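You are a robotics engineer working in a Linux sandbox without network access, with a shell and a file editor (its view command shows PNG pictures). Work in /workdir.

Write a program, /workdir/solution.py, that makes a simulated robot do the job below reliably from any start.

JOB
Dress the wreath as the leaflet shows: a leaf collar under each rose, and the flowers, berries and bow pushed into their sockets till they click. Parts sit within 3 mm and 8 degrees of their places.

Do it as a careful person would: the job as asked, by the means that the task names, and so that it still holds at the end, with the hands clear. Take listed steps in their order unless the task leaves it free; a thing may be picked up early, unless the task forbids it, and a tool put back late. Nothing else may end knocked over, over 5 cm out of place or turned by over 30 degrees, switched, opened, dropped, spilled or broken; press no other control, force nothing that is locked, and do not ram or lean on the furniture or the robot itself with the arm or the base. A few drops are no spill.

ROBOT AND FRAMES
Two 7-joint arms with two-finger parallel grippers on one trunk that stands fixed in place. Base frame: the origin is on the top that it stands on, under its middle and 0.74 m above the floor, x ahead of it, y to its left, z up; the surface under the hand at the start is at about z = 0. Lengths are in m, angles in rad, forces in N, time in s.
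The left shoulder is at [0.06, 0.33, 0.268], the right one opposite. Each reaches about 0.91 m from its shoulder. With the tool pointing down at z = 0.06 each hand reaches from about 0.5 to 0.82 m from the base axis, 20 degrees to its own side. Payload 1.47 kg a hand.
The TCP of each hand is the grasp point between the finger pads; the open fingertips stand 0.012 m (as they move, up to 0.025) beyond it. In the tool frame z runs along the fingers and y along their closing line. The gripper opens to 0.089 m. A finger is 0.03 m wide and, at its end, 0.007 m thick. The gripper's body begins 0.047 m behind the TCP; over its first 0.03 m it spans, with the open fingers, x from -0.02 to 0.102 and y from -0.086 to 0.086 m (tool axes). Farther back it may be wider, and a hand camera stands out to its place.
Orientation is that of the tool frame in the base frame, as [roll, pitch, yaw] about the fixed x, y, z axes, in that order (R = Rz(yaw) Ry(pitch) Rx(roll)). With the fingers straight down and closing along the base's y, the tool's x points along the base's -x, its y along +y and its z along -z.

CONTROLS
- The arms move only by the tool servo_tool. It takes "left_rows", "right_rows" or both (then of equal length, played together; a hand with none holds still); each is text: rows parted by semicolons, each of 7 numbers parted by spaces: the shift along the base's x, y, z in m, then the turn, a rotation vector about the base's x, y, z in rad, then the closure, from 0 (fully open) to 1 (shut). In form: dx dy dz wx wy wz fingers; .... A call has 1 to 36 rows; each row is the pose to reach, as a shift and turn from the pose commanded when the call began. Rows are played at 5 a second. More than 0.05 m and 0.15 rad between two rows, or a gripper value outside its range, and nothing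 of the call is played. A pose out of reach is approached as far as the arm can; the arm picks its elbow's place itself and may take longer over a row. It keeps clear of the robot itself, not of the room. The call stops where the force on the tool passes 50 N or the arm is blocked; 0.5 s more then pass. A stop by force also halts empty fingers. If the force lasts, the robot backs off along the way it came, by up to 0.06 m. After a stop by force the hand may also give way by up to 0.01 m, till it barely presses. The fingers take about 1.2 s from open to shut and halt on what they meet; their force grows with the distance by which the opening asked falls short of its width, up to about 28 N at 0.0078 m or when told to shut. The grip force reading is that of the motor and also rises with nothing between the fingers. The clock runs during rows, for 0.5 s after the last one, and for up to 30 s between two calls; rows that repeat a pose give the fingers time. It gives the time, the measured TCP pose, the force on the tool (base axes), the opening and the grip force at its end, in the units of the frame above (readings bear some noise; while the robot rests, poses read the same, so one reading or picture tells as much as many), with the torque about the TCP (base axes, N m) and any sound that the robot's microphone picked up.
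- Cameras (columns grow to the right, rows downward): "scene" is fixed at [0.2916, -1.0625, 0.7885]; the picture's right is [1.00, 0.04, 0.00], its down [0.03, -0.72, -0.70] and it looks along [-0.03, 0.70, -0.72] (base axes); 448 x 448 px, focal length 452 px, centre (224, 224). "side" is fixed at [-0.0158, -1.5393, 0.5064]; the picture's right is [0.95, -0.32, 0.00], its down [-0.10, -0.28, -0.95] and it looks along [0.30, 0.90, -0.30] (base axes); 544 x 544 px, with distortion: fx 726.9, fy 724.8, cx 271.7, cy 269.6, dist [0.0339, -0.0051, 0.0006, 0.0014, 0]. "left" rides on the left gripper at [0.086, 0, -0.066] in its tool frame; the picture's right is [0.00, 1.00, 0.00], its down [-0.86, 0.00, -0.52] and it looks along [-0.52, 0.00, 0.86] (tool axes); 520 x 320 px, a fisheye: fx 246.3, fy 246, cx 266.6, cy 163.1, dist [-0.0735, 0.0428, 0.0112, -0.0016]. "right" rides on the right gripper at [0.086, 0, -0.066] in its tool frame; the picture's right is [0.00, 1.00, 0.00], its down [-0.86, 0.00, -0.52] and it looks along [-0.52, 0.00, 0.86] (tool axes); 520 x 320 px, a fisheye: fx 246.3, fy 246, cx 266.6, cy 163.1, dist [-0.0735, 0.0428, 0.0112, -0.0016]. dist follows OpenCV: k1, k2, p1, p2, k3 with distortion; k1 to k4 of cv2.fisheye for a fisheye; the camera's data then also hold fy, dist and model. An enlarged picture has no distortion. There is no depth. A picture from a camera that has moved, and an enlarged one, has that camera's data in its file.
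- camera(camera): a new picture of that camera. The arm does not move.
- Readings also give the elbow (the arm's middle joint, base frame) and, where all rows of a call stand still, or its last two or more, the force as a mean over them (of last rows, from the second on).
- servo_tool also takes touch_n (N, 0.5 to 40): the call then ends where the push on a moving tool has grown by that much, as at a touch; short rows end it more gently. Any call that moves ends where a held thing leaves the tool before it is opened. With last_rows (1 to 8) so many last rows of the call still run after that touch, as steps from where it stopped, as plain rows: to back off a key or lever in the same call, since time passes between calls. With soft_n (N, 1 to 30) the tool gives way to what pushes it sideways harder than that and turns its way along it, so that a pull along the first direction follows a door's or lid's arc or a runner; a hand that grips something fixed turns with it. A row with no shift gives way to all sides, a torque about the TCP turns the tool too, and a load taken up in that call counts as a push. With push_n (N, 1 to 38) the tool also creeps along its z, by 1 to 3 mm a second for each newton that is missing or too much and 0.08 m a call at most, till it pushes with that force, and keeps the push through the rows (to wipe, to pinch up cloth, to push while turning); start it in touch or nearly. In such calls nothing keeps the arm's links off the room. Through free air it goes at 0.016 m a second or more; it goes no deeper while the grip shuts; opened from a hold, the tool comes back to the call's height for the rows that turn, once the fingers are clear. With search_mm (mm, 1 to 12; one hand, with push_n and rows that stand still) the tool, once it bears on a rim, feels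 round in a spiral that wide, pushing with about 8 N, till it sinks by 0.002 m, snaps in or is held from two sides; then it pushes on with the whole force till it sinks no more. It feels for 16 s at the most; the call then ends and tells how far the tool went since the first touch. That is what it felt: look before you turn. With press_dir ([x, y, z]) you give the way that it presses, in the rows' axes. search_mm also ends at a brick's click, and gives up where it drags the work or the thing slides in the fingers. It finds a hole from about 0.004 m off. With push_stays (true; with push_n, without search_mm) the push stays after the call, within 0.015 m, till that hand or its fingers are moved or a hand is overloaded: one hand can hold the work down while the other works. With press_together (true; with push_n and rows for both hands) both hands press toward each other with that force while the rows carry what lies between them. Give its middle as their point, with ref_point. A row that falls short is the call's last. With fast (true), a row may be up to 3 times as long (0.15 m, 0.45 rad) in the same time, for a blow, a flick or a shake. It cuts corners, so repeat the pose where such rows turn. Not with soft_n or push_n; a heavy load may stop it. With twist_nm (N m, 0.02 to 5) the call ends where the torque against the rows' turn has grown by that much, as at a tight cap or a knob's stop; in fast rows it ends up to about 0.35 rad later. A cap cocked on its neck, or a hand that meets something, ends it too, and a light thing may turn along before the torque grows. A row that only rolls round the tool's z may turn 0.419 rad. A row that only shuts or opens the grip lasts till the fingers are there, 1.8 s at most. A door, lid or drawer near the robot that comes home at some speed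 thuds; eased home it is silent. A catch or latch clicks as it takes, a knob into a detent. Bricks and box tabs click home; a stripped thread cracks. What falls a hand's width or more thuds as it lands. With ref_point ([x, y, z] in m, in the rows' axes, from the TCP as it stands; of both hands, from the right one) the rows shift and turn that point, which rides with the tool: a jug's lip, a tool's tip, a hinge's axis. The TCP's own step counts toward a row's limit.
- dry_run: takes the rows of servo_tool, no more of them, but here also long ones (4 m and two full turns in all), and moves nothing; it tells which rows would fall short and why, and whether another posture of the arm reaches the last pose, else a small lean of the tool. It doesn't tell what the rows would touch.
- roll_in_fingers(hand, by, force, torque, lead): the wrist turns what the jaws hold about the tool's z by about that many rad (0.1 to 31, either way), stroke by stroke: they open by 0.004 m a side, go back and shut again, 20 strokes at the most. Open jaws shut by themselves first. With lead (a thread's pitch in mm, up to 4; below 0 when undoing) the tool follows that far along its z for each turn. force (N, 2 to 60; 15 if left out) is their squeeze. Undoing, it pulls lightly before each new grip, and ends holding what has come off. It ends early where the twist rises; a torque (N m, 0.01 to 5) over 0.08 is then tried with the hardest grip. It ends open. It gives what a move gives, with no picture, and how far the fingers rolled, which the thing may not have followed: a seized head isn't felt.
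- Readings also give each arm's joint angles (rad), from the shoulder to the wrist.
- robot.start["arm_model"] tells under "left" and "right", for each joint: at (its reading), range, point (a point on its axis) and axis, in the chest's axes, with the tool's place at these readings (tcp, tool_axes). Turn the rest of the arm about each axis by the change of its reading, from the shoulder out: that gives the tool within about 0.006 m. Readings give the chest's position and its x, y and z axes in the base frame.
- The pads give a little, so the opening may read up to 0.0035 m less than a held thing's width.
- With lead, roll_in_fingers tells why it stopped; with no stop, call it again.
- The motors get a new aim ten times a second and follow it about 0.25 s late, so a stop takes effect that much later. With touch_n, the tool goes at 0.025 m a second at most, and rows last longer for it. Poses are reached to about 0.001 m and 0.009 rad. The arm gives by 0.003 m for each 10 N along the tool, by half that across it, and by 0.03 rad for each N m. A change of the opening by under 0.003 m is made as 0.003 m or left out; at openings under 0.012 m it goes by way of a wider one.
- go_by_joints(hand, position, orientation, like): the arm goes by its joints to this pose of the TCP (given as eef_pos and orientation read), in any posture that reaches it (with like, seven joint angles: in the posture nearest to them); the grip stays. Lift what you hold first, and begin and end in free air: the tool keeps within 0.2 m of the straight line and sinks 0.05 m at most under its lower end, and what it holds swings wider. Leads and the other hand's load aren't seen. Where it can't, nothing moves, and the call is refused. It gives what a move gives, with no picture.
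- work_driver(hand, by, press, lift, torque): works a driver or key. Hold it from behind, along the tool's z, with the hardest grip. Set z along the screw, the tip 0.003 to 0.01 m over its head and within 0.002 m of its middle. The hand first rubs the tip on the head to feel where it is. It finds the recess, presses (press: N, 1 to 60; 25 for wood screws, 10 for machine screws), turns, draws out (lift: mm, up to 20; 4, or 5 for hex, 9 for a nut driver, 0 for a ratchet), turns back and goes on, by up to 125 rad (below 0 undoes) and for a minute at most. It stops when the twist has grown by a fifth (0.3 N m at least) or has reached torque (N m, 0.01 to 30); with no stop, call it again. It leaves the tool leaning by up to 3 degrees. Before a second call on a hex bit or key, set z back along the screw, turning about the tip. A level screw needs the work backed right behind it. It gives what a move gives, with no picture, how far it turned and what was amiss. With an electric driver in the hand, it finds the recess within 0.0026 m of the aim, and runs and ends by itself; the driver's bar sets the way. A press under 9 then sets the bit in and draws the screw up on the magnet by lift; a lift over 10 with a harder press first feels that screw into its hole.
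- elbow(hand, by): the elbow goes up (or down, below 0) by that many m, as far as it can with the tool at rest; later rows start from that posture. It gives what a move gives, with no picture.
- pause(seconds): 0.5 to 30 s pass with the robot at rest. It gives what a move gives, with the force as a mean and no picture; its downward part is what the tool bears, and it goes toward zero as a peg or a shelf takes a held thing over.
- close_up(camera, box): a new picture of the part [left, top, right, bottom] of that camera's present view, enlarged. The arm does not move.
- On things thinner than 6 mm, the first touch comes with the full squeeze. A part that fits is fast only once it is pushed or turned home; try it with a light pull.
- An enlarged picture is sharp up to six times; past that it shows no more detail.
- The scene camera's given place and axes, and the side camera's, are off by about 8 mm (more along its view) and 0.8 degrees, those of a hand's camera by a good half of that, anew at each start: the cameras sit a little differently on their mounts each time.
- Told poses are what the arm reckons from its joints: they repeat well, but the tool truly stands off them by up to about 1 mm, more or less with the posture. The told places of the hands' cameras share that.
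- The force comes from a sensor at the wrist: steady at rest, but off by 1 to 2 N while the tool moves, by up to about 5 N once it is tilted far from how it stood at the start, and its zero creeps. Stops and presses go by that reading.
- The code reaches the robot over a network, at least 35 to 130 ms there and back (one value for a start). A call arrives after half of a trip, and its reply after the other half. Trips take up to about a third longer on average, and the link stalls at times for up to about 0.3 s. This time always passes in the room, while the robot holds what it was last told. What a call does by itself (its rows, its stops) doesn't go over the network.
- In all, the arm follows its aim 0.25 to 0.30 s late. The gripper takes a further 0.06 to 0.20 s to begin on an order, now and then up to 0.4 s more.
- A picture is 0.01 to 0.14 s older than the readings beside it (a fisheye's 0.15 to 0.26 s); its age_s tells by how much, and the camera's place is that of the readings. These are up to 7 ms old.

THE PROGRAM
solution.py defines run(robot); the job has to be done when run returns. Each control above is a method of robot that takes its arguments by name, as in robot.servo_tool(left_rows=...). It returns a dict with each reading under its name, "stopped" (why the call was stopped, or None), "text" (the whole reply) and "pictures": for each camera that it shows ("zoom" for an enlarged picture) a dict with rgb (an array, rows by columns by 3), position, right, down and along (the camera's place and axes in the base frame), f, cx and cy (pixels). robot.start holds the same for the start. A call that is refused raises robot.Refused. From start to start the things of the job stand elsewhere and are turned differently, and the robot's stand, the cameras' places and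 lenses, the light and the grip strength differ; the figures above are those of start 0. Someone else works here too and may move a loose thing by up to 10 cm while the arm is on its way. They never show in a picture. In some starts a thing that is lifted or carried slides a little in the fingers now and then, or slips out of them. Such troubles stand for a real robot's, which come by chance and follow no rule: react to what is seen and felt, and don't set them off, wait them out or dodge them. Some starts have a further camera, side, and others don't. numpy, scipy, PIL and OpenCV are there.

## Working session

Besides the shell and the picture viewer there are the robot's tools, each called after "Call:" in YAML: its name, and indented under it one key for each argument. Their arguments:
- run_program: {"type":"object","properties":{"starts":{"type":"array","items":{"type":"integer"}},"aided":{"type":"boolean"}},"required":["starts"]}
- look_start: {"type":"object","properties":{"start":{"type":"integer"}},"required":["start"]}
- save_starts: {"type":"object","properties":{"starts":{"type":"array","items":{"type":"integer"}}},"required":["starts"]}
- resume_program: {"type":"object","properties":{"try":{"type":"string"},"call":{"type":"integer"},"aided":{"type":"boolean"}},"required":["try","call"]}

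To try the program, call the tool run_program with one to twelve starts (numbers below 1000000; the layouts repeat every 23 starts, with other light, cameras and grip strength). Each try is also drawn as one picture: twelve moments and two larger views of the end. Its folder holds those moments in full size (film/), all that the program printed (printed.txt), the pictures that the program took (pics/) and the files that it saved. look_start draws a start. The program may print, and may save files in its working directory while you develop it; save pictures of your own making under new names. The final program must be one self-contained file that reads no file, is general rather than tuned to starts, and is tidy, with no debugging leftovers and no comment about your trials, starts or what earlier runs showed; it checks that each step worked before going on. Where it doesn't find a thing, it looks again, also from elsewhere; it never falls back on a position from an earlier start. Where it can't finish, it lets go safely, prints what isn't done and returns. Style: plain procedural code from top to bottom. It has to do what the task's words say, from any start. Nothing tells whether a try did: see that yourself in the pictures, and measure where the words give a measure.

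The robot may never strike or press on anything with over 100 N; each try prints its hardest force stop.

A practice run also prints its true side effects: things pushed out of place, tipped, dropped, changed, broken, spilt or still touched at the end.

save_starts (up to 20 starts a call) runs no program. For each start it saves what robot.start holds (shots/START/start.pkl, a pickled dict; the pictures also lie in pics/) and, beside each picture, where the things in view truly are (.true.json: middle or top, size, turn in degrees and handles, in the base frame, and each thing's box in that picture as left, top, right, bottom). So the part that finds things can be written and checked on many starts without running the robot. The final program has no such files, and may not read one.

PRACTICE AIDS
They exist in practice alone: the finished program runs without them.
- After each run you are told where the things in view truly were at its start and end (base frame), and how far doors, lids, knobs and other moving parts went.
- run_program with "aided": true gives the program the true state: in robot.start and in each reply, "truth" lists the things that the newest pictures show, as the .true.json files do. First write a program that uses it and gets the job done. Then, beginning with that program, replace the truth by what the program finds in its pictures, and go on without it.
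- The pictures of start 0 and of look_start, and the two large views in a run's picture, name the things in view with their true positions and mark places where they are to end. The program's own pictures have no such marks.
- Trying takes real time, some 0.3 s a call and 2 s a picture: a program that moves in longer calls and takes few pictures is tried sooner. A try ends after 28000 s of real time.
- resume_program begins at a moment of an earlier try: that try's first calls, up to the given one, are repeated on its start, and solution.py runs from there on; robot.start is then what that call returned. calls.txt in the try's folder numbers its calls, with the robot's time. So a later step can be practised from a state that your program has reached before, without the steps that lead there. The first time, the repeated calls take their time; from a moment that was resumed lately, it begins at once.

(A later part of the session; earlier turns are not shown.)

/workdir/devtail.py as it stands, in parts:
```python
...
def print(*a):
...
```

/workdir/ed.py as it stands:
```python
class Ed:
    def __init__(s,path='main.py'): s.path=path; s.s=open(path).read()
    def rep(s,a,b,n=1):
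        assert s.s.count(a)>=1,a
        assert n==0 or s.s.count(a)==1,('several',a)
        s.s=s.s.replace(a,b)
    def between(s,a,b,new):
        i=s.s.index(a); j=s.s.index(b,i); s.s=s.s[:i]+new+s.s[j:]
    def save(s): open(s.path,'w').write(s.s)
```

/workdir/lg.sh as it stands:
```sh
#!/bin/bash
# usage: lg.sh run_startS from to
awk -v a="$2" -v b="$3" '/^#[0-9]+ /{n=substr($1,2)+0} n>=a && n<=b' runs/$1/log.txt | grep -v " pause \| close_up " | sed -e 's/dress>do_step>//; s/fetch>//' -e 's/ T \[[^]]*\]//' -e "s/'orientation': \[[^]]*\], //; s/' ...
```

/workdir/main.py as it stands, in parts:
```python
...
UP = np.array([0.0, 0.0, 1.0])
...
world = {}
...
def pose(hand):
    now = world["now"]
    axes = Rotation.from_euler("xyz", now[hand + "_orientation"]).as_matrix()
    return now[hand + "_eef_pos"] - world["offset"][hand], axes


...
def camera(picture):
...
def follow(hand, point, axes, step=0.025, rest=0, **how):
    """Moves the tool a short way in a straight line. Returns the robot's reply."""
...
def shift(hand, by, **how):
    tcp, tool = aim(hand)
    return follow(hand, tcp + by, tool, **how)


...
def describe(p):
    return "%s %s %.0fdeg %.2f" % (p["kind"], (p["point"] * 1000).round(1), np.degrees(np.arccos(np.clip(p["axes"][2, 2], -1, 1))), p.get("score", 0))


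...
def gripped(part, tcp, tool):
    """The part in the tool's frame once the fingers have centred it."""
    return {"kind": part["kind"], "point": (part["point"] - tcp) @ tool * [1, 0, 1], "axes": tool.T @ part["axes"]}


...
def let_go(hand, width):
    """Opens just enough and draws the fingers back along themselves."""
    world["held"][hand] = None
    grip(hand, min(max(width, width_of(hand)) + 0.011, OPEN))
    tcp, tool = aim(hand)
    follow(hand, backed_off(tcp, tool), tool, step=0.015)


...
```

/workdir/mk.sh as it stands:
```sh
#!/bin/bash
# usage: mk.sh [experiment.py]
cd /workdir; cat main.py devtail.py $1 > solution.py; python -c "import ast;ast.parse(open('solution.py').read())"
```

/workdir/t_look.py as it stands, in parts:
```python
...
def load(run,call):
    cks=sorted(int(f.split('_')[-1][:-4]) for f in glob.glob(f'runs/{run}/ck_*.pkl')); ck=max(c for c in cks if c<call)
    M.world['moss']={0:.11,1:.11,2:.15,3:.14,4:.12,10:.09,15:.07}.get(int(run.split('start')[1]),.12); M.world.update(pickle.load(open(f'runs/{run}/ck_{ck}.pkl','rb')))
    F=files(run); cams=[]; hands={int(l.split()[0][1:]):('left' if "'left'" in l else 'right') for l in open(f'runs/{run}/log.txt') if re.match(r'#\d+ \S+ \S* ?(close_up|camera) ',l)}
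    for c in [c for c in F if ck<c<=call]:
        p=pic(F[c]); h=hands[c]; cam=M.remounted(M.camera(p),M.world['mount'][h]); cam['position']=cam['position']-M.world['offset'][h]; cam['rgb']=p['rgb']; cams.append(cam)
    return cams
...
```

Call:
resume_program:
  try: "031_start25"
  call: 577
  aided: true

```text
start 25: the program ran to its end; ended at 868 s after 18 calls; force stops 0; side effects: wr leaves is still touched; picture: runs/032_start25/film.png
truly, at the start (base frame, m): leaf collar middle [0.203, 0.026, 0.016], turned -5.0 degrees; leaf collar middle [0.188, 0.156, 0.016], turned 22.0 degrees; leaf collar middle [0.317, 0.012, 0.016], turned -138.0 degrees; leaf collar middle [0.313, 0.162, 0.016], turned 53.0 degrees; leaf collar middle [0.45, 0.019, 0.016], turned -150.0 degrees; leaf collar middle [0.471, 0.209, 0.016], turned 22.0 degrees; yellow mum middle [0.19, -0.07, 0.031], turned -90.0 degrees; purple rose middle [0.522, -0.503, 0.023], turned -149.0 degrees; berry pick middle [0.341, -0.547, 0.031], turned 75.0 degrees; pink rose middle [0.465, -0.575, 0.034], turned -90.0 degrees; yellow mum middle [0.47, -0.07, 0.031], turned -90.0 degrees; cream rose middle [0.491, -0.686, 0.032], turned -90.0 degrees; berry pick middle [0.308, -0.503, 0.031], turned -87.0 degrees; cream rose middle [0.336, -0.587, 0.032], turned -117.0 degrees; yellow mum middle [0.191, -0.443, 0.029], turned 82.0 degrees; pink rose middle [0.321, -0.663, 0.025], turned -62.0 degrees
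truly, at the end (base frame, m): leaf collar middle [0.451, -0.292, 0.043], turned 0.0 degrees; leaf collar middle [0.449, -0.185, 0.046], turned 35.0 degrees; leaf collar middle [0.265, -0.353, 0.037], turned -161.0 degrees; leaf collar middle [0.261, -0.132, 0.043], turned 50.0 degrees; leaf collar middle [0.372, -0.365, 0.039], turned -156.0 degrees; leaf collar middle [0.361, -0.118, 0.047], turned 24.0 degrees; yellow mum middle [0.19, -0.07, 0.031], turned -90.0 degrees; purple rose middle [0.265, -0.353, 0.055], turned -112.0 degrees; berry pick middle [0.341, -0.547, 0.031], turned 75.0 degrees; pink rose middle [0.371, -0.365, 0.057], turned -153.0 degrees; yellow mum middle [0.47, -0.07, 0.031], turned -90.0 degrees; cream rose middle [0.451, -0.293, 0.061], turned -102.0 degrees; berry pick middle [0.308, -0.503, 0.031], turned -87.0 degrees; cream rose middle [0.336, -0.587, 0.032], turned -117.0 degrees; yellow mum middle [0.191, -0.443, 0.029], turned 82.0 degrees; pink rose middle [0.321, -0.663, 0.025], turned -62.0 degrees
lift [0.4, -0.2, -2.3] [0.24, 0.08, -0.02] ([0.449, -0.294, 0.037], 0, -1.0) ([0.363, -0.118, 0.039], 2, 23.0) None
twist 0.05 [-2.1, 0.5, -1.5] [0.05, 0.13, -0.37] ([0.451, -0.292, 0.037], 0, 0.0) ([0.362, -0.118, 0.039], 2, 23.0) None
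twist -0.10 [2.9, -0.1, -1.1] [-0.02, 0.03, 0.36] ([0.446, -0.295, 0.037], 0, -2.0) ([0.364, -0.118, 0.039], 2, 21.0) None
twist 0.15 [-0.3, 1.4, -1.5] [0.06, 0.15, -0.31] ([0.451, -0.292, 0.037], 1, 0.0) ([0.361, -0.118, 0.039], 2, 24.0) None
twist -0.20 [3.0, -1.4, -1.8] [-0.02, 0.06, 0.33] ([0.445, -0.296, 0.037], 0, -2.0) ([0.363, -0.119, 0.039], 2, 21.0) None
twist 0.30 [-0.8, 3.1, -1.3] [0.07, 0.08, -0.3] ([0.451, -0.291, 0.037], 1, 0.0) ([0.36, -0.118, 0.04], 2, 24.0) None
twist -0.40 [2.0, -2.1, -1.3] [-0.02, 0.08, 0.25] ([0.445, -0.296, 0.037], 0, -2.0) ([0.363, -0.118, 0.038], 2, 21.0) None
twist 0.20 [-0.7, 1.5, -1.4] [-0.01, 0.1, -0.38] ([0.451, -0.291, 0.037], 0, 0.0) ([0.361, -0.117, 0.039], 2, 24.0) None
lift [-1.6, 1.4, -2.7] [0.25, 0.15, -0.2] ([0.451, -0.292, 0.043], 2, 0.0) ([0.361, -0.118, 0.047], 4, 24.0) None
```

```bash
cd /workdir && cat > solution.py <<'E'
import numpy as np
def run(robot):
    def show(tag, r):
        t = robot.camera(camera="scene").get("truth") or []
        c = [(x["centre"], x["tilt"], x["yaw"]) for x in t if x["name"] == "leaf collar"]
        print(tag, r["right_ft_force"], c[0], c[-1], r["stopped"])
    def move(d, w, n, **k):
        return robot.servo_tool(right_rows=";".join("%.5f %.5f %.5f %.5f %.5f %.5f 1" % (*(np.r_[d, w] * (i + 1) / n),) for i in range(n)), **k)
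    show("press", move([0, 0, -0.004], [0, 0, 0], 4))
    show("side", move([0.005, 0.002, 0], [0, 0, 0], 4))
    show("side", move([0.002, 0.004, 0], [0, 0, 0], 4))
    show("back", move([-0.002, -0.008, 0], [0, 0, 0], 4))
    show("mid", move([0, 0.004, 0], [0, 0, 0], 4))
    show("lift", move([0, 0, 0.012], [0, 0, 0], 3))
E
```

```text
(no output)
```

Call:
resume_program:
  try: "031_start25"
  call: 577
  aided: true

```text
start 25: the program ran to its end; ended at 864 s after 12 calls; force stops 0; side effects: wr leaves is still touched; picture: runs/033_start25/film.png
truly, at the start (base frame, m): leaf collar middle [0.203, 0.026, 0.016], turned -5.0 degrees; leaf collar middle [0.188, 0.156, 0.016], turned 22.0 degrees; leaf collar middle [0.317, 0.012, 0.016], turned -138.0 degrees; leaf collar middle [0.313, 0.162, 0.016], turned 53.0 degrees; leaf collar middle [0.45, 0.019, 0.016], turned -150.0 degrees; leaf collar middle [0.471, 0.209, 0.016], turned 22.0 degrees; yellow mum middle [0.19, -0.07, 0.031], turned -90.0 degrees; purple rose middle [0.522, -0.503, 0.023], turned -149.0 degrees; berry pick middle [0.341, -0.547, 0.031], turned 75.0 degrees; pink rose middle [0.465, -0.575, 0.034], turned -90.0 degrees; yellow mum middle [0.47, -0.07, 0.031], turned -90.0 degrees; cream rose middle [0.491, -0.686, 0.032], turned -90.0 degrees; berry pick middle [0.308, -0.503, 0.031], turned -87.0 degrees; cream rose middle [0.336, -0.587, 0.032], turned -117.0 degrees; yellow mum middle [0.191, -0.443, 0.029], turned 82.0 degrees; pink rose middle [0.321, -0.663, 0.025], turned -62.0 degrees
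truly, at the end (base frame, m): leaf collar middle [0.45, -0.294, 0.04], turned -2.0 degrees; leaf collar middle [0.452, -0.187, 0.041], turned 34.0 degrees; leaf collar middle [0.262, -0.348, 0.037], turned -163.0 degrees; leaf collar middle [0.266, -0.127, 0.04], turned 48.0 degrees; leaf collar middle [0.369, -0.364, 0.038], turned -158.0 degrees; leaf collar middle [0.366, -0.117, 0.042], turned 22.0 degrees; yellow mum middle [0.191, -0.069, 0.031], turned -90.0 degrees; purple rose middle [0.262, -0.349, 0.055], turned -114.0 degrees; berry pick middle [0.342, -0.546, 0.031], turned 75.0 degrees; pink rose middle [0.369, -0.364, 0.056], turned -155.0 degrees; yellow mum middle [0.471, -0.069, 0.031], turned -90.0 degrees; cream rose middle [0.45, -0.294, 0.058], turned -104.0 degrees; berry pick middle [0.309, -0.502, 0.031], turned -87.0 degrees; cream rose middle [0.337, -0.586, 0.032], turned -117.0 degrees; yellow mum middle [0.192, -0.442, 0.029], turned 82.0 degrees; pink rose middle [0.322, -0.662, 0.025], turned -62.0 degrees
press [-4.3, -2.7, 13.3] ([0.449, -0.294, 0.036], 0, -1.0) ([0.363, -0.118, 0.037], 2, 23.0) None
side [-12.2, -7.2, 18.2] ([0.45, -0.293, 0.036], 0, -1.0) ([0.364, -0.118, 0.037], 2, 22.0) None
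side [-13.2, -12.2, 20.4] ([0.451, -0.292, 0.036], 0, -1.0) ([0.365, -0.116, 0.037], 2, 22.0) None
back [-7.4, 3.3, 12.4] ([0.451, -0.293, 0.036], 0, -2.0) ([0.366, -0.117, 0.037], 2, 22.0) None
mid [-5.7, -4.8, 14.3] ([0.45, -0.293, 0.036], 0, -2.0) ([0.366, -0.117, 0.037], 2, 22.0) None
lift [-1.8, -1.6, -2.8] ([0.45, -0.294, 0.04], 1, -2.0) ([0.366, -0.117, 0.042], 3, 22.0) None
```

```bash
cd /workdir; cat > e1.py <<'E'
from ed import Ed
e=Ed()
e.rep('''    follow(hand, point, axes, step=0.005, touch_n=4)
    print("   reached"''','''    unladen = world["now"][hand + "_ft_force"][2]
    follow(hand, point, axes, step=0.005, touch_n=4)
    print("   reached"''')
e.rep('''    world["held"][hand], world["parts"] = gripped(part, *pose(hand)), others
    shift(hand, 0.03 * UP, step=0.01)
    return True
''','''    world["held"][hand] = gripped(part, *pose(hand))
    shift(hand, 0.03 * UP, step=0.01)
    if unladen - world["now"][hand + "_ft_force"][2] > 1.7:
        # The parts weigh next to nothing, so this one is caught on something.
        print("   heavy", unladen, world["now"][hand + "_ft_force"])
        follow(hand, point, axes, step=0.003, touch_n=5)
        let_go(hand, width)
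        return False
    world["parts"] = others
    return True
''')
e.save()
E
python e1.py && ./mk.sh && python - <<'E'
import re,glob
D=[]
for f in glob.glob('/workdir/runs/024_start*/log.txt'):
    L=open(f).read().split('\n'); pre=None
    for i,l in enumerate(L):
        if 'pick>grip>shift' in l and not l.rstrip().endswith("1.00000'}"): pre=float(re.search(r'F \[(.*?)\]',L[i+1])[1].split(',')[2])
        if 'pick>shift' in l: D.append(round(pre-float(re.search(r'F \[(.*?)\]',L[i+1])[1].split(',')[2]),1))
print(len(D),min(D),sorted(D)[-6:])
E
```

```text
135 -0.6 [0.5, 0.5, 0.5, 0.5, 0.6, 0.7]
```

Call:
run_program:
  starts: [48,32,33,34,35,36,37,38]
  aided: true

```text
start 48: the program ran to its end; ended at 1943 s after 1333 calls; force stops 0; side effects: none; picture: runs/034_start48/film.png
truly, at the start (base frame, m): leaf collar middle [0.203, 0.026, 0.016], turned -5.0 degrees; leaf collar middle [0.188, 0.156, 0.016], turned 22.0 degrees; leaf collar middle [0.317, 0.012, 0.016], turned -137.0 degrees; leaf collar middle [0.313, 0.162, 0.016], turned 53.0 degrees; leaf collar middle [0.45, 0.019, 0.016], turned -150.0 degrees; leaf collar middle [0.471, 0.209, 0.016], turned 22.0 degrees; yellow mum middle [0.19, -0.07, 0.031], turned -90.0 degrees; purple rose middle [0.522, -0.503, 0.023], turned -149.0 degrees; berry pick middle [0.341, -0.547, 0.031], turned 75.0 degrees; pink rose middle [0.465, -0.575, 0.034], turned -90.0 degrees; yellow mum middle [0.47, -0.07, 0.031], turned -90.0 degrees; cream rose middle [0.491, -0.686, 0.032], turned -90.0 degrees; berry pick middle [0.308, -0.503, 0.031], turned -87.0 degrees; cream rose middle [0.336, -0.587, 0.032], turned -117.0 degrees; yellow mum middle [0.191, -0.443, 0.029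], turned 82.0 degrees; pink rose middle [0.321, -0.663, 0.025], turned -62.0 degrees
truly, at the end (base frame, m): leaf collar middle [0.451, -0.294, 0.036], turned -15.0 degrees; leaf collar middle [0.45, -0.186, 0.036], turned 34.0 degrees; leaf collar middle [0.263, -0.35, 0.036], turned -103.0 degrees; leaf collar middle [0.262, -0.13, 0.036], turned 67.0 degrees; leaf collar middle [0.37, -0.364, 0.036], turned -144.0 degrees; leaf collar middle [0.368, -0.115, 0.036], turned 24.0 degrees; yellow mum middle [0.224, -0.312, 0.051], turned 113.0 degrees; purple rose middle [0.263, -0.35, 0.054], turned 32.0 degrees; berry pick middle [0.314, -0.111, 0.053], turned 177.0 degrees; pink rose middle [0.37, -0.364, 0.054], turned 166.0 degrees; yellow mum middle [0.418, -0.337, 0.051], turned -87.0 degrees; cream rose middle [0.45, -0.293, 0.054], turned 156.0 degrees; berry pick middle [0.315, -0.369, 0.053], turned 158.0 degrees; cream rose middle [0.45, -0.186, 0.054], turned 173.0 degrees; yellow mum middle [0.417, -0.142, 0.051], turned -59.0 degrees; pink rose middle [0.369, -0.115, 0.054], turned -47.0 degrees
#1298 The wreath is dressed.

start 32: the program ran to its end; ended at 2600 s after 1577 calls; force stops 0; side effects: wr mum is still touched; picture: runs/034_start32/film.png
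truly, at the start (base frame, m): leaf collar middle [0.151, 0.004, 0.015], turned 5.0 degrees; leaf collar middle [0.171, 0.175, 0.016], turned 70.0 degrees; leaf collar middle [0.288, 0.017, 0.016], turned -104.0 degrees; leaf collar middle [0.322, 0.234, 0.013], turned -97.0 degrees; leaf collar middle [0.46, 0.035, 0.016], turned -170.0 degrees; leaf collar middle [0.49, 0.209, 0.016], turned -106.0 degrees; yellow mum middle [0.19, -0.07, 0.031], turned -90.0 degrees; purple rose middle [0.484, -0.48, 0.032], turned 120.0 degrees; berry pick middle [0.349, -0.557, 0.031], turned 28.0 degrees; pink rose middle [0.465, -0.575, 0.034], turned -90.0 degrees; yellow mum middle [0.406, 0.186, 0.029], turned 19.0 degrees; cream rose middle [0.451, -0.677, 0.032], turned -178.0 degrees; berry pick middle [0.232, -0.659, 0.031], turned 143.0 degrees; cream rose middle [0.269, -0.561, 0.032], turned 24.0 degrees; yellow mum middle [0.188, -0.445, 0.029], turned -153.0 degrees; pink rose middle [0.362, -0.461, 0.032], turned 52.0 degrees
truly, at the end (base frame, m): leaf collar middle [0.521, -0.055, 0.046], turned 41.0 degrees; leaf collar middle [0.427, 0.117, 0.037], turned 82.0 degrees; leaf collar middle [0.339, -0.125, 0.05], turned -156.0 degrees; leaf collar middle [0.512, 0.052, 0.04], turned -92.0 degrees; leaf collar middle [0.445, -0.131, 0.05], turned -175.0 degrees; leaf collar middle [0.322, 0.094, 0.039], turned -102.0 degrees; yellow mum middle [0.297, -0.09, 0.063], turned -100.0 degrees; purple rose middle [0.339, -0.125, 0.068], turned 112.0 degrees; berry pick middle [0.392, -0.14, 0.068], turned 27.0 degrees; pink rose middle [0.446, -0.131, 0.068], turned 160.0 degrees; yellow mum middle [0.492, -0.101, 0.063], turned 41.0 degrees; cream rose middle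 [0.513, 0.053, 0.058], turned 158.0 degrees; berry pick middle [0.372, 0.117, 0.055], turned 55.0 degrees; cream rose middle [0.522, -0.054, 0.064], turned -47.0 degrees; yellow mum middle [0.408, -0.009, 0.059], turned -93.0 degrees; pink rose middle [0.427, 0.117, 0.055], turned -121.0 degrees
#1578 left over at the dev cap [('mum', 13)]

start 33: the program ran to its end; ended at 2060 s after 1346 calls; force stops 0; side effects: none; picture: runs/034_start33/film.png
truly, at the start (base frame, m): leaf collar middle [0.22, 0.04, 0.016], turned -90.0 degrees; leaf collar middle [0.184, 0.149, 0.016], turned -83.0 degrees; leaf collar middle [0.323, 0.073, 0.016], turned 59.0 degrees; leaf collar middle [0.36, 0.21, 0.016], turned -13.0 degrees; leaf collar middle [0.44, 0.04, 0.016], turned -22.0 degrees; leaf collar middle [0.467, 0.187, 0.016], turned -177.0 degrees; yellow mum middle [0.142, 0.025, 0.02], turned -121.0 degrees; purple rose middle [0.465, -0.49, 0.034], turned -90.0 degrees; berry pick middle [0.254, -0.46, 0.031], turned 56.0 degrees; pink rose middle [0.465, -0.575, 0.034], turned -90.0 degrees; yellow mum middle [0.47, -0.07, 0.031], turned -90.0 degrees; cream rose middle [0.465, -0.66, 0.034], turned -90.0 degrees; berry pick middle [0.362, -0.613, 0.031], turned 98.0 degrees; cream rose middle [0.38, -0.57, 0.034], turned -90.0 degrees; yellow mum middle [0.218, -0.624, 0.029], turned -175.0 degrees; pink rose middle [0.341, -0.486, 0.032], turned 84.0 degrees
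truly, at the end (base frame, m): leaf collar middle [0.447, -0.295, 0.036], turned -94.0 degrees; leaf collar middle [0.447, -0.188, 0.036], turned -60.0 degrees; leaf collar middle [0.26, -0.352, 0.036], turned 45.0 degrees; leaf collar middle [0.259, -0.131, 0.036], turned -5.0 degrees; leaf collar middle [0.366, -0.365, 0.036], turned -9.0 degrees; leaf collar middle [0.366, -0.117, 0.036], turned -177.0 degrees; yellow mum middle [0.22, -0.169, 0.051], turned 55.0 degrees; purple rose middle [0.26, -0.351, 0.054], turned -122.0 degrees; berry pick middle [0.311, -0.37, 0.053], turned 28.0 degrees; pink rose middle [0.366, -0.117, 0.054], turned -144.0 degrees; yellow mum middle [0.22, -0.313, 0.051], turned -179.0 degrees; cream rose middle [0.447, -0.187, 0.054], turned 116.0 degrees; berry pick middle [0.459, -0.241, 0.053], turned -122.0 degrees; cream rose middle [0.447, -0.295, 0.054], turned -169.0 degrees; yellow mum middle [0.414, -0.143, 0.051], turned 144.0 degrees; pink rose middle [0.366, -0.366, 0.054], turned 31.0 degrees
#1311 The wreath is dressed.

start 34: the program ran to its end; ended at 1516 s after 986 calls; force stops 0; side effects: none; picture: runs/034_start34/film.png
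truly, at the start (base frame, m): leaf collar middle [0.22, 0.04, 0.016], turned -90.0 degrees; leaf collar middle [0.137, 0.195, 0.013], turned 17.0 degrees; leaf collar middle [0.319, 0.065, 0.016], turned 85.0 degrees; leaf collar middle [0.341, 0.213, 0.016], turned 140.0 degrees; leaf collar middle [0.496, 0.085, 0.016], turned 39.0 degrees; leaf collar middle [0.491, 0.231, 0.014], turned -42.0 degrees; yellow mum middle [0.19, -0.07, 0.031], turned -90.0 degrees; purple rose middle [0.465, -0.49, 0.034], turned -90.0 degrees; berry pick middle [0.257, -0.485, 0.031], turned -175.0 degrees; pink rose middle [0.523, -0.699, 0.023], turned 20.0 degrees; yellow mum middle [0.431, -0.017, 0.029], turned 157.0 degrees; cream rose middle [0.306, -0.718, 0.023], turned -157.0 degrees; berry pick middle [0.524, -0.493, 0.022], turned 87.0 degrees; cream rose middle [0.188, -0.674, 0.032], turned 127.0 degrees; yellow mum middle [0.381, -0.455, 0.029], turned -130.0 degrees; pink rose middle [0.36, -0.536, 0.032], turned 0.0 degrees
truly, at the end (base frame, m): leaf collar middle [0.37, -0.362, 0.036], turned -82.0 degrees; leaf collar middle [0.447, -0.183, 0.036], turned 61.0 degrees; leaf collar middle [0.264, -0.35, 0.036], turned 132.0 degrees; leaf collar middle [0.26, -0.129, 0.036], turned 136.0 degrees; leaf collar middle [0.449, -0.29, 0.036], turned 53.0 degrees; leaf collar middle [0.366, -0.113, 0.036], turned -42.0 degrees; yellow mum middle [0.417, -0.335, 0.051], turned 122.0 degrees; purple rose middle [0.263, -0.349, 0.054], turned -180.0 degrees; berry pick middle [0.315, -0.367, 0.053], turned 159.0 degrees; pink rose middle [0.366, -0.113, 0.054], turned -36.0 degrees; yellow mum middle [0.223, -0.312, 0.051], turned 94.0 degrees; cream rose middle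 [0.448, -0.183, 0.054], turned -165.0 degrees; berry pick middle [0.46, -0.236, 0.053], turned -134.0 degrees; cream rose middle [0.449, -0.29, 0.054], turned 10.0 degrees; yellow mum middle [0.221, -0.168, 0.051], turned -151.0 degrees; pink rose middle [0.37, -0.362, 0.054], turned -110.0 degrees
#951 The wreath is dressed.

start 35: the program ran to its end; ended at 2602 s after 1710 calls; force stops 0; side effects: wr mum is still touched; picture: runs/034_start35/film.png
truly, at the start (base frame, m): leaf collar middle [0.168, 0.044, 0.016], turned 169.0 degrees; leaf collar middle [0.22, 0.152, 0.016], turned -73.0 degrees; leaf collar middle [0.39, -0.025, 0.016], turned -97.0 degrees; leaf collar middle [0.364, 0.183, 0.016], turned 101.0 degrees; leaf collar middle [0.491, 0.033, 0.016], turned 159.0 degrees; leaf collar middle [0.492, 0.202, 0.016], turned 100.0 degrees; yellow mum middle [0.171, -0.042, 0.029], turned 81.0 degrees; purple rose middle [0.465, -0.49, 0.034], turned -90.0 degrees; berry pick middle [0.233, -0.67, 0.031], turned -45.0 degrees; pink rose middle [0.4, -0.597, 0.032], turned 10.0 degrees; yellow mum middle [0.47, -0.07, 0.031], turned -90.0 degrees; cream rose middle [0.519, -0.685, 0.023], turned 79.0 degrees; berry pick middle [0.331, -0.584, 0.031], turned 50.0 degrees; cream rose middle [0.308, -0.713, 0.023], turned 167.0 degrees; yellow mum middle [0.19, -0.41, 0.031], turned -90.0 degrees; pink rose middle [0.335, -0.453, 0.032], turned 109.0 degrees
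truly, at the end (base frame, m): leaf collar middle [0.445, -0.296, 0.036], turned 174.0 degrees; leaf collar middle [0.447, -0.189, 0.036], turned -55.0 degrees; leaf collar middle [0.257, -0.349, 0.036], turned -66.0 degrees; leaf collar middle [0.261, -0.129, 0.036], turned 98.0 degrees; leaf collar middle [0.363, -0.365, 0.036], turned 150.0 degrees; leaf collar middle [0.368, -0.116, 0.036], turned 74.0 degrees; yellow mum middle [0.218, -0.31, 0.051], turned 55.0 degrees; purple rose middle [0.257, -0.349, 0.054], turned 17.0 degrees; berry pick middle [0.313, -0.111, 0.053], turned -8.0 degrees; pink rose middle [0.368, -0.116, 0.054], turned -106.0 degrees; yellow mum middle [0.33, 0.029, 0.059], turned 86.0 degrees; cream rose middle [0.446, -0.296, 0.054], turned 53.0 degrees; berry pick middle [0.458, -0.242, 0.053], turned -30.0 degrees; cream rose middle [0.447, -0.188, 0.054], turned 70.0 degrees; yellow mum middle [0.412, -0.34, 0.051], turned 174.0 degrees; pink rose middle [0.363, -0.365, 0.054], turned 7.0 degrees
#1711 left over at the dev cap [('mum', 13)]

start 36: the program ran to its end; ended at 2239 s after 1499 calls; force stops 0; side effects: none; picture: runs/034_start36/film.png
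truly, at the start (base frame, m): leaf collar middle [0.194, 0.05, 0.016], turned -26.0 degrees; leaf collar middle [0.15, 0.18, 0.015], turned 8.0 degrees; leaf collar middle [0.33, 0.04, 0.016], turned -56.0 degrees; leaf collar middle [0.33, 0.152, 0.016], turned -39.0 degrees; leaf collar middle [0.44, 0.04, 0.016], turned -22.0 degrees; leaf collar middle [0.491, 0.181, 0.016], turned -42.0 degrees; yellow mum middle [0.19, -0.07, 0.031], turned -90.0 degrees; purple rose middle [0.305, -0.54, 0.032], turned -82.0 degrees; berry pick middle [0.338, -0.601, 0.03], turned -47.0 degrees; pink rose middle [0.508, -0.574, 0.023], turned -119.0 degrees; yellow mum middle [0.47, -0.07, 0.031], turned -90.0 degrees; cream rose middle [0.509, -0.708, 0.023], turned 138.0 degrees; berry pick middle [0.224, -0.69, 0.031], turned 27.0 degrees; cream rose middle [0.38, -0.57, 0.034], turned -91.0 degrees; yellow mum middle [0.195, -0.618, 0.029], turned 116.0 degrees; pink rose middle [0.415, -0.458, 0.032], turned 145.0 degrees
truly, at the end (base frame, m): leaf collar middle [0.448, -0.295, 0.036], turned -20.0 degrees; leaf collar middle [0.45, -0.187, 0.036], turned 74.0 degrees; leaf collar middle [0.259, -0.348, 0.036], turned -44.0 degrees; leaf collar middle [0.264, -0.127, 0.036], turned -40.0 degrees; leaf collar middle [0.365, -0.364, 0.036], turned -11.0 degrees; leaf collar middle [0.37, -0.115, 0.036], turned -44.0 degrees; yellow mum middle [0.221, -0.308, 0.051], turned -128.0 degrees; purple rose middle [0.259, -0.347, 0.054], turned -104.0 degrees; berry pick middle [0.316, -0.11, 0.053], turned -132.0 degrees; pink rose middle [0.37, -0.115, 0.054], turned -148.0 degrees; yellow mum middle [0.414, -0.338, 0.051], turned -136.0 degrees; cream rose middle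 [0.45, -0.187, 0.054], turned 29.0 degrees; berry pick middle [0.31, -0.367, 0.053], turned -41.0 degrees; cream rose middle [0.448, -0.295, 0.054], turned -154.0 degrees; yellow mum middle [0.223, -0.165, 0.051], turned 141.0 degrees; pink rose middle [0.365, -0.364, 0.054], turned 93.0 degrees
#1464 Not done: bow at socket 0

start 37: the program ran to its end; ended at 1628 s after 1134 calls; force stops 0; side effects: none; picture: runs/034_start37/film.png
truly, at the start (base frame, m): leaf collar middle [0.146, 0.049, 0.014], turned 4.0 degrees; leaf collar middle [0.159, 0.165, 0.016], turned 56.0 degrees; leaf collar middle [0.279, 0.007, 0.016], turned -123.0 degrees; leaf collar middle [0.352, 0.166, 0.016], turned -87.0 degrees; leaf collar middle [0.519, 0.068, 0.013], turned -13.0 degrees; leaf collar middle [0.467, 0.195, 0.016], turned 78.0 degrees; yellow mum middle [0.427, 0.034, 0.029], turned 153.0 degrees; purple rose middle [0.373, -0.704, 0.023], turned -70.0 degrees; berry pick middle [0.246, -0.596, 0.029], turned 113.0 degrees; pink rose middle [0.475, -0.637, 0.032], turned -179.0 degrees; yellow mum middle [0.47, -0.07, 0.031], turned -90.0 degrees; cream rose middle [0.503, -0.711, 0.023], turned 29.0 degrees; berry pick middle [0.304, -0.714, 0.022], turned 178.0 degrees; cream rose middle [0.368, -0.596, 0.032], turned 33.0 degrees; yellow mum middle [0.146, -0.457, 0.02], turned 38.0 degrees; pink rose middle [0.429, -0.479, 0.032], turned -134.0 degrees
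truly, at the end (base frame, m): leaf collar middle [0.369, -0.362, 0.036], turned -42.0 degrees; leaf collar middle [0.448, -0.184, 0.036], turned 62.0 degrees; leaf collar middle [0.262, -0.349, 0.036], turned -75.0 degrees; leaf collar middle [0.368, -0.113, 0.036], turned -86.0 degrees; leaf collar middle [0.449, -0.291, 0.036], turned -21.0 degrees; leaf collar middle [0.26, -0.129, 0.036], turned 73.0 degrees; yellow mum middle [0.417, -0.336, 0.051], turned -26.0 degrees; purple rose middle [0.26, -0.129, 0.054], turned -148.0 degrees; berry pick middle [0.46, -0.237, 0.053], turned -158.0 degrees; pink rose middle [0.367, -0.114, 0.054], turned 107.0 degrees; yellow mum middle [0.223, -0.311, 0.051], turned 124.0 degrees; cream rose middle [0.448, -0.184, 0.054], turned -66.0 degrees; berry pick middle [0.312, -0.11, 0.053], turned 64.0 degrees; cream rose middle [0.449, -0.291, 0.054], turned -72.0 degrees; yellow mum middle [0.415, -0.14, 0.051], turned 38.0 degrees; pink rose middle [0.369, -0.363, 0.054], turned 75.0 degrees
#1099 The wreath is dressed.

start 38: the program ran to its end; ended at 2117 s after 1380 calls; force stops 0; side effects: none; picture: runs/034_start38/film.png
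truly, at the start (base frame, m): leaf collar middle [0.22, 0.04, 0.016], turned -90.0 degrees; leaf collar middle [0.153, 0.159, 0.016], turned -7.0 degrees; leaf collar middle [0.33, 0.04, 0.016], turned -56.0 degrees; leaf collar middle [0.272, 0.167, 0.016], turned 49.0 degrees; leaf collar middle [0.476, 0.017, 0.016], turned -165.0 degrees; leaf collar middle [0.481, 0.197, 0.016], turned 44.0 degrees; yellow mum middle [0.14, -0.036, 0.02], turned -14.0 degrees; purple rose middle [0.315, -0.716, 0.023], turned -149.0 degrees; berry pick middle [0.137, -0.251, 0.022], turned -173.0 degrees; pink rose middle [0.518, -0.571, 0.023], turned 68.0 degrees; yellow mum middle [0.47, -0.07, 0.031], turned -90.0 degrees; cream rose middle [0.237, -0.555, 0.032], turned -103.0 degrees; berry pick middle [0.272, -0.438, 0.031], turned -108.0 degrees; cream rose middle [0.38, -0.57, 0.034], turned -90.0 degrees; yellow mum middle [0.161, -0.487, 0.029], turned -85.0 degrees; pink rose middle [0.348, -0.485, 0.032], turned -161.0 degrees
truly, at the end (base frame, m): leaf collar middle [0.366, -0.367, 0.036], turned -103.0 degrees; leaf collar middle [0.448, -0.189, 0.036], turned -59.0 degrees; leaf collar middle [0.26, -0.352, 0.036], turned -46.0 degrees; leaf collar middle [0.261, -0.132, 0.036], turned 9.0 degrees; leaf collar middle [0.448, -0.296, 0.036], turned -157.0 degrees; leaf collar middle [0.367, -0.117, 0.036], turned 39.0 degrees; yellow mum middle [0.415, -0.34, 0.051], turned -159.0 degrees; purple rose middle [0.261, -0.131, 0.054], turned 132.0 degrees; berry pick middle [0.137, -0.251, 0.022], turned -173.0 degrees; pink rose middle [0.367, -0.117, 0.054], turned -19.0 degrees; yellow mum middle [0.221, -0.313, 0.051], turned 134.0 degrees; cream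 rose middle [0.448, -0.296, 0.054], turned 101.0 degrees; berry pick middle [0.312, -0.37, 0.053], turned 153.0 degrees; cream rose middle [0.448, -0.188, 0.054], turned 124.0 degrees; yellow mum middle [0.221, -0.169, 0.051], turned 11.0 degrees; pink rose middle [0.367, -0.366, 0.054], turned 125.0 degrees
#1345 Not done: berry at socket 11
```

```bash
cd /workdir; python su.py 034_start32 034_start35 | sed 's/refused right.*//' | cut -c1-330 | head -40
```

```text
== 034_start32
#164 collar [170 176 12 ] 0deg 0.77 0 | 
#607 bow [ 164 -523 34 ] 0deg 0.71 0 | Lri G 33/30/9.2 M[-2.8 0.1 6.6][-0 5 1]c-0.02 laid down, lean 29, tilt 1, 6.6
#972 mum [ 187 -445 35] 5deg 1.18 0 | Lri G 20/20/6.8 M[-2. 0.7 -0.7][-8 3 3]c0.44 socket 13 lean 25 p4:11.7 p10:3.3 p11:3.1 p17:2.2 p24:1.4 M[-0.4 -0.3 -0.1][-0 3 -0]c0.43 socket 13 lean 28 p4:11.7 p10:5.0 p11:4.9 p17:4.1 p24:2.7 M[ 1.9 -0.1 -0.3][ 1 -3 -0]c0.40 laid down, lean 23, tilt 7, 13.4
#1066 mum [330 30 29] 0deg 1.00 0 | Lri G 15/60/3.7 laid down, lean 40, tilt 20, -2.8
#1105 mum [295 -89 70] 5deg 0.97 0 | Lri G 9/10/1.5 heavy -1.1 [1.1, -0.4, -5.1]
#1136 mum [380 -6 27 ] 51deg 1.03 0 | Lri G 1/50/7.1 laid down, lean 40, tilt 10, 8.5
#1172 mum [410 -9 29] 0deg 1.00 0 | Lri G 1/50/7.8 laid down, lean 40, tilt 10, -0.2
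#1211 mum [410 -9 29] 0deg 1.00 0 | Lri G 11/40/7.9 laid down, lean 29, tilt 12, 16.8 laid down, lean 34, tilt 6, -0.9
#1254 mum [ 491 -100 70] 3deg 1.09 0 | Lri G 10/10/15.1 heavy -1.3 [0.5, -0.3, -5.4]
#1286 mum [230 110 29] 0deg 1.00 0 | Lri G 16/40/5.2 laid down, lean 19, tilt 24, -0.5
#1323 mum [410 -9 29] 0deg 1.00 0 | Lri G 1/50/7.4 laid down, lean 40, tilt 10, -0.0
#1360 mum [410 -9 29] 0deg 1.00 0 | Lri G 10/40/8.6 laid down, lean 11, tilt 28, -0.6
#1396 mum [410 -9 29] 0deg 1.00 0 | Lri G 12/40/7.6 laid down, lean 11, tilt 29, -0.3
#1433 mum [410 -9 29] 0deg 1.00 0 | Lri G 12/40/8.1 laid down, lean 11, tilt 28, 0.0
#1470 mum [410 -9 29] 0deg 1.00 0 | Lri G 11/40/8.1 laid down, lean 11, tilt 29, -0.4
#1507 mum [410 -9 29] 0deg 1.00 0 | Lri G 11/40/8.3 laid down, lean 11, tilt 28, 0.0
#1544 mum [410 -9 29] 0deg 1.00 0 | Lri G 1/50/8.4 left over at the dev cap [('mum', 13)]
== 034_start35
#424 purple [ 466 -490 34 ] 0deg 0.88 0 | Lri G 9/10/24.1 M[-0.2 0.1 0.6][1 1 0]c0.68 lost the purple [0.419 0.112 0.153] socket 2 lean 9 Lri
#479 purple [345 110 20] 179deg 1.24 0 | Lri G 30/150/3.7 laid down, lean 63, tilt 87, -0.9
#514 purple [328 30 29] 0deg 1.00 0 | Lri G 30/50/9.4 M[ 0.2 -0.5 1.3][-0 -6 -0]c0.67 laid down, lean 57, tilt 2, -0.4
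#896 mum [468 -69 38 ] 9deg 1.04 0 | Lri G 26/30/13.4 M[ 1.2 -0.3 1.3][ 0 -1 0]c0.51 socket 1 lean 31 p4:7.7 p11:7.5 p17:7.2 p24:6.6 lost the mum [0.405 0.146 0.14 ] Lri
#960 mum [170 -42 35] 9deg 1.05 0 | Lri G 23/30/8.7 M[1.3 0.6 0. ][1 4 1]c0.43 socket 1 lean 26 p4:16.7 p4:16.0 p4:17.7 p4:16.2 p4:17.6 p4:17.8 p4:5.3 p11:5.0 p17:4.4 p24:3.4 M[-0.4 -0.4 2.5][-1 2 -0]c0.60 socket 1 lean 23 p4:0.5 p11:-1.0! mum in socket 1 at 1492 s
#1039 mum [425 107 20] 178deg 1.66 0 | Lri G 29/150/3.7 laid down, lean 63, tilt 87, -2.5
#1072 mum [328 30 29] 0deg 1.00 0 | Lri G 21/70/8.2 laid down, lean 63, tilt 7, 0.7
#1105 mum [328 30 29] 0deg 1.00 0 | Lri
#1162 mum [ 469 -409 38] 6deg 1.14 0 | Lri G 5/0/17.1 M[-0. -0.2 -0.1][-0 -6 0]c0.49 socket 9 lean 6 p4:0.8 p11:-0.7! mum in socket 9 at 1755 s SURVEY
#1231 mum [340 25 34 ] 0deg 0.82 1 | Lri G 1/50/7.4 laid down, lean 52, tilt 2, -0.3
#1260 mum [328 30 29] 0deg 1.00 1 | Lri G 0/50/7.7 laid down, lean 52, tilt 2, -0.1
#1290 mum [328 30 29] 0deg 1.00 1 | Lri SURVEY
#1334 mum [342 19 34 ] 0deg 0.84 2 | Lri G 2/50/7.2 laid down, lean 52, tilt 1, -0.4
#1361 mum [328 30 29] 0deg 1.00 2 | Lri G 0/50/7.2 laid down, lean 52, tilt 2, 0.3
#1391 mum [328 30 29] 0deg 1.00 2 | Lri G 6/0/15.5 laid down, lean 0, tilt 0, -0.4
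#1419 mum [328 30 29] 0deg 1.00 2 | Lri G 2/50/9.5 laid down, lean 52, tilt 2, -0.6
#1449 mum [328 30 29] 0deg 1.00 2 | Lri G 0/50/7.9 laid down, lean 52, tilt 2, 0.7
#1479 mum [328 30 29] 0deg 1.00 2 | Lri G 6/0/15.7 laid down, lean 0, tilt 0, -0.2
#1508 mum [328 30 29] 0deg 1.00 2 | Lri G 0/50/8.3 laid down, lean 52, tilt 2, 0.2
#1536 mum [328 30 29] 0deg 1.00 2 | Lri G 2/10/16.0 laid down, lean 11, tilt 2, 2.4
#1565 mum [328 30 29] 0deg 1.00 2 | Lri G 0/50/7.6 laid down, lean 52, tilt 2, -0.3
```

```bash
cd /workdir && ./lg.sh 034_start32 1015 1024 200 | grep -v "stopped in row"; grep -n "snap" runs/034_start32/log.txt | tail -3; python - <<'E'
import pickle,glob,numpy as np
import main as M
for run,n in (('034_start35',1400),('034_start35',1240)):
    f=min(glob.glob(f'runs/{run}/ck_*.pkl'),key=lambda f:abs(int(f.split('_')[-1][:-4])-n)); w=pickle.load(open(f,'rb')); print(f,[M.describe(p) for p in w['parts']])
E
ls runs/034_start35/pics | sed -n 17,24p
```

```text
#1015 1516.4 dress>fit_to_wreath>insert>lower servo_tool {'right': '13 rows, last -0 -0 -0.01210 0 0 0 1.00000', 'touch_n': 17}
    right pos [0.2253, -0.1632, 0.0717] rpy [-2.978, 0.395, 1.017] F [1.1, -1.6, -1.6] w 0.0415 q [0.702, -0.15, 0.042, 2.688, 0.07, 1.028, -0.291]
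  >>>    probe 17 height 2.2 False
#1016 1519.0 dress>fit_to_wreath>insert>lower servo_tool {'right': '12 rows, last -0 -0 -0.01120 0 0 0 1.00000', 'touch_n': 24}
    right pos [0.2255, -0.1631, 0.0709] rpy [-2.976, 0.398, 1.019] F [0.6, -2.4, 1.2] w 0.0415 q [0.7, -0.143, 0.044, 2.684, 0.07, 1.028, -0.293]
  >>>    probe 24 height 1.4 False
#1017 1520.7 dress>fit_to_wreath>insert>shift servo_tool {'right': '6 rows, last 0 0 0.02500 0 0 0 1.00000'}
    right pos [0.2255, -0.1623, 0.0954] rpy [-2.976, 0.4, 1.019] F [0.8, -0.9, -2.0] w 0.0415 q [0.698, -0.211, 0.045, 2.66, 0.07, 1.121, -0.288]
#1018 1522.0 dress>fit_to_wreath>measure>travel servo_tool {'right': '2 rows, last 0 0 0.03860 0 0 0 1.00000'}
    right pos [0.2246, -0.1628, 0.1339] rpy [-2.976, 0.4, 1.019] F [0.6, -1.0, -2.1] w 0.0415 q [0.695, -0.305, 0.047, 2.615, 0.068, 1.262, -0.283]
#1019 1524.5 dress>fit_to_wreath>measure>travel>go go_by_joints {'right', [0.406, 0.147, 0.137], 'like': [0.943, 0.284, 0.0, 2.127, -0.004, 0.31, -1.564]}
    right pos [0.406, 0.1473, 0.1376] rpy [2.719, -0.003, 2.513] F [1.0, -0.6, -1.3] w 0.0415 q [0.871, 0.286, 0.072, 2.126, -0.049, 0.309, -1.534]
#1022 1528.2 dress>fit_to_wreath>measure>travel>go go_by_joints {'right', [0.408, 0.148, 0.138], 'like': [0.942, 0.288, 0.0, 2.118, -0.001, 0.315, 0.002]}
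    right pos [0.4074, 0.1484, 0.1382] rpy [3.141, -0.421, 0.939] F [0.9, -0.5, -1.1] w 0.0415 q [0.951, 0.288, -0.007, 2.117, -0.002, 0.316, 0.007]
2915:#1564 2559.1 dress>fetch>look>look>views_of>snap close_up {'camera': 'right', 'box': [131, 49, 402, 320]}
2925:#1569 2584.8 dress>fetch>pick>is_still_there>snap pause {'seconds': 0.5}
2926:#1570 2584.8 dress>fetch>pick>is_still_there>snap close_up {'camera': 'right', 'box': [159, 62, 371, 273]}
runs/034_start35/ck_1396.pkl ['bow [ 196.9 -208.1   60. ] 0deg 0.65', 'bow [ 196.9 -268.1   60. ] 0deg 0.60', 'cream [ 51.4 -16.1  34. ] 0deg 0.56', 'mum [328.5  30.4  29.4] 0deg 1.00']
runs/034_start35/ck_1235.pkl ['mum [340.9  25.9  34. ] 0deg 0.82', 'cream [52.9 -8.6 34. ] 0deg 0.70', 'cream [ 523.9 -481.1   34. ] 0deg 0.66', 'bow [ 195.4 -208.1   60. ] 0deg 0.62', 'bow [ 195.4 -268.1   60. ] 0deg 0.62', 'cream [ 531.4 -401.6   34. ] 0deg 0.62', 'cream [ 549.4 -112.1   34. ] 0deg 0.57', 'cream [ 529.9 -349.1   34. ] 0deg 0.55', 'bow [ 171.4 -217.1   34. ] 0deg 0.55', 'bow [ 165.4 -257.6   34. ] 0deg 0.47', 'cream [ 543.4 -181.1   34. ] 0deg 0.42']
024_zoom.json
024_zoom.png
028_zoom.json
028_zoom.png
031_zoom.json
031_zoom.png
035_zoom.json
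035_zoom.png
```

```bash
cd /workdir && cat t_stem.py | head -30; grep -n "measured mum" runs/034_start32/out.txt runs/034_start35/out.txt runs/024_start28/out.txt | cut -c1-150
```

```text
from dv import *
import main as M, glob, re
W={'bow':.0132,'mum':.0396,'berry':.0388}
def load(f):
    r=pickle.load(open(f,'rb')); held,cams,part=r[:3]
    return held,[c|{'tints':c['tints'].astype(np.float32)} for c in cams],r[3] if len(r)>3 else W.get(held['kind'],.0484)
def rgb_of(t):
    a,b,l=t[...,0]-.19,t[...,1]-.36,t[...,2]+5.0
    g=l+(a-b)/3; return (255*np.clip((np.exp(np.dstack([g-a,g,g+b]))-8)/255,0,1)**.6).astype(np.uint8)
def show(held,cams,w,n=200):
    kind=held['kind']; out=[]; part=M.fit_stem(held,cams,w)
    for v in M.stem_views(cams,kind,w):
        o=np.ascontiguousarray(rgb_of(v['tints']))
        if part:
            for name,P in M.SHAPES[kind][:None if kind=='bow' else 2]:
                uv=M.project(v,(P-M.MIDDLE[kind]*M.UP)@part['axes'].T+part['point']); cv2.polylines(o,[cv2.convexHull(np.rint(uv*16).astype(np.int32))],True,(0,255,255),1,cv2.LINE_AA,4)
        o[cv2.Canny(np.uint8(M.finger_mask(v,w,(1,-1))*255),50,100)>0]=(255,0,0)
        c=len(o)//2; o=cv2.resize(o[c-240:c+240,c-240:c+240],(n,n),interpolation=cv2.INTER_AREA) if kind=='bow' else o[c-130:c+70,c-100:c+100]
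        out.append(o[::-1,::-1])
    return np.hstack(out)
if __name__=='__main__':
    rows=[]
    for f in sys.argv[1:]:
        s,n=f.split(':'); t=time.time(); rows.append(label(show(*load(f'runs/{s}/stem_{n}.pkl')),f))
    sheet(rows,3)
runs/034_start32/out.txt:218:#874    measured mum moved [ 0.6  0.1 -0.4] turned [ 2. -0.  1.] contrast [0.48 0.48 0.82] aside [ 0.5 -0.5]
runs/034_start32/out.txt:230:#923    measured mum moved [ 0.6  0.2 -0.4] turned [-0. -2. -0.] contrast [0.65 0.83 0.65] aside [ 0.5  -0.25]
runs/034_start32/out.txt:242:#964    measured mum moved [ 0.2 -0.1  0.1] turned [ 0. -4.  0.] contrast [0.67 0.82 0.65] aside [ 0.5 -0.5]
runs/034_start32/out.txt:255:#1008    measured mum moved [-2.   0.7 -0.7] turned [-8.  3.  3.] contrast [0.54 0.84 0.44] aside [ 0.25 -0.25]
runs/034_start32/out.txt:262:#1027    measured mum moved [-0.4 -0.3 -0.1] turned [-0.  3. -0.] contrast [0.53 0.84 0.43] aside [ 0.5 -0.5]
runs/034_start32/out.txt:270:#1050    measured mum moved [ 1.9 -0.1 -0.3] turned [ 1. -3. -0.] contrast [0.54 0.84 0.4 ] aside [ 0.75 -0.25]
runs/034_start35/out.txt:235:#931    measured mum moved [ 1.2 -0.3  1.3] turned [ 0. -1.  0.] contrast [0.51 0.51 0.71] aside [0.75 0.5 ]
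runs/034_start35/out.txt:250:#995    measured mum moved [1.3 0.6 0. ] turned [1. 4. 1.] contrast [0.48 0.43 0.72] aside [0.5  0.25]
runs/034_start35/out.txt:262:#1027    measured mum moved [-0.4 -0.4  2.5] turned [-1.  2. -0.] contrast [0.64 0.6  0.73] aside [0.5 0.5]
runs/034_start35/out.txt:294:#1154    measured mum moved [-0.5  0.2  1. ] turned [-1. -1.  1.] contrast [0.48 0.7  0.49] aside [0.25 0.5 ]
runs/034_start35/out.txt:306:#1195    measured mum moved [-0.  -0.2 -0.1] turned [-0. -6.  0.] contrast [0.5  0.64 0.49] aside [0.5  0.25]
runs/024_start28/out.txt:236:#925    measured mum moved [-0.3 -0.1  0.1] turned [ -0. -11.   0.] contrast [0.59 0.85 0.63] aside [0.5  0.75]
runs/024_start28/out.txt:245:#954    measured mum moved [ 0.6 -0.2  0.2] turned [-0. -1.  0.] contrast [0.58 0.85 0.64] aside [0.5 1. ]
runs/024_start28/out.txt:255:#986    measured mum moved [-0.1  0.2 -0.3] turned [ 0. -1. -0.] contrast [0.59 0.86 0.64] aside [0.5 1. ]
runs/024_start28/out.txt:273:#1049    measured mum moved [-0.8  0.   0.2] turned [ 1.  0. -1.] contrast [0.47 0.87 0.47] aside [0.25 1.  ]
runs/024_start28/out.txt:285:#1089    measured mum moved [ 1.2 -0.   0.1] turned [ -2. -12.   0.] contrast [0.64 0.84 0.64] aside [0.75 0.75]
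runs/024_start28/out.txt:298:#1133    measured mum moved [-0.7  0.3 -1.1] turned [5. 7. 4.] contrast [0.8  0.73 0.83] aside [0.5  1.25]
runs/024_start28/out.txt:310:#1179    measured mum moved [-1.  -0.   0.8] turned [-1. 13. -0.] contrast [0.7  0.72 0.86] aside [0.5  0.75]
```

```bash
cd /workdir && sed -i 's/    sheet(rows,3)/    sheet(rows,2)/' t_stem.py && python t_stem.py 034_start32:1008 034_start35:931 034_start35:995 034_start35:1027 024_start28:925 024_start28:1049 > /dev/null; grep -A1 "socket 1 lean\|socket 13 lean" runs/034_start3[25]/log.txt | grep -c . ; ./lg.sh 034_start35 936 941 200 | grep -v "stopped in row"
```

```text
17
#936 1328.5 dress>fit_to_wreath>insert>lower servo_tool {'right': '14 rows, last 0 0 -0.02050 0 0 0 1.00000', 'touch_n': 4}
    right pos [0.2255, -0.3169, 0.0785] rpy [3.14, -0.539, 2.332] F [1.1, -1.4, -0.5] w 0.0395 q [-0.223, -0.4, -0.047, 2.913, 0.284, 1.114, -2.782]
  >>>    probe 4 height 7.7 False
#937 1330.0 dress>fit_to_wreath>insert>lower servo_tool {'right': '17 rows, last -0 -0 -0.01666 0 0 0 1.00000', 'touch_n': 11}
    right pos [0.2255, -0.317, 0.0783] rpy [3.14, -0.538, 2.333] F [0.9, -1.4, -0.3] w 0.0395 q [-0.223, -0.401, -0.047, 2.915, 0.283, 1.112, -2.782]
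  >>>    probe 11 height 7.5 False
#938 1331.8 dress>fit_to_wreath>insert>lower servo_tool {'right': '17 rows, last -0 -0 -0.01646 0 0 0 1.00000', 'touch_n': 17}
    right pos [0.2256, -0.3172, 0.078] rpy [3.14, -0.54, 2.333] F [-0.1, -1.8, 0.1] w 0.0395 q [-0.222, -0.398, -0.049, 2.913, 0.283, 1.112, -2.784]
  >>>    probe 17 height 7.2 False
#939 1334.2 dress>fit_to_wreath>insert>lower servo_tool {'right': '17 rows, last -0 -0 -0.01616 0 0 0 1.00000', 'touch_n': 24}
    right pos [0.2255, -0.3175, 0.0774] rpy [3.14, -0.544, 2.333] F [0.4, -1.9, -0.1] w 0.0395 q [-0.22, -0.387, -0.054, 2.909, 0.283, 1.112, -2.787]
  >>>    probe 24 height 6.6 False
#940 1336.0 dress>fit_to_wreath>insert>shift servo_tool {'right': '6 rows, last 0 0 0.02500 0 0 0 1.00000'}
    right pos [0.2257, -0.3172, 0.102] rpy [3.14, -0.544, 2.333] F [0.9, -1.4, -1.2] w 0.0395 q [-0.225, -0.475, -0.058, 2.885, 0.26, 1.22, -2.754]
#941 1337.2 dress>fit_to_wreath>measure>travel servo_tool {'right': '2 rows, last 0 0 0.02983 0 0 0 1.00000'}
    right pos [0.2254, -0.3178, 0.1317] rpy [3.14, -0.544, 2.333] F [0.8, -1.2, -1.2] w 0.0395 q [-0.229, -0.559, -0.063, 2.843, 0.241, 1.342, -2.721]
```

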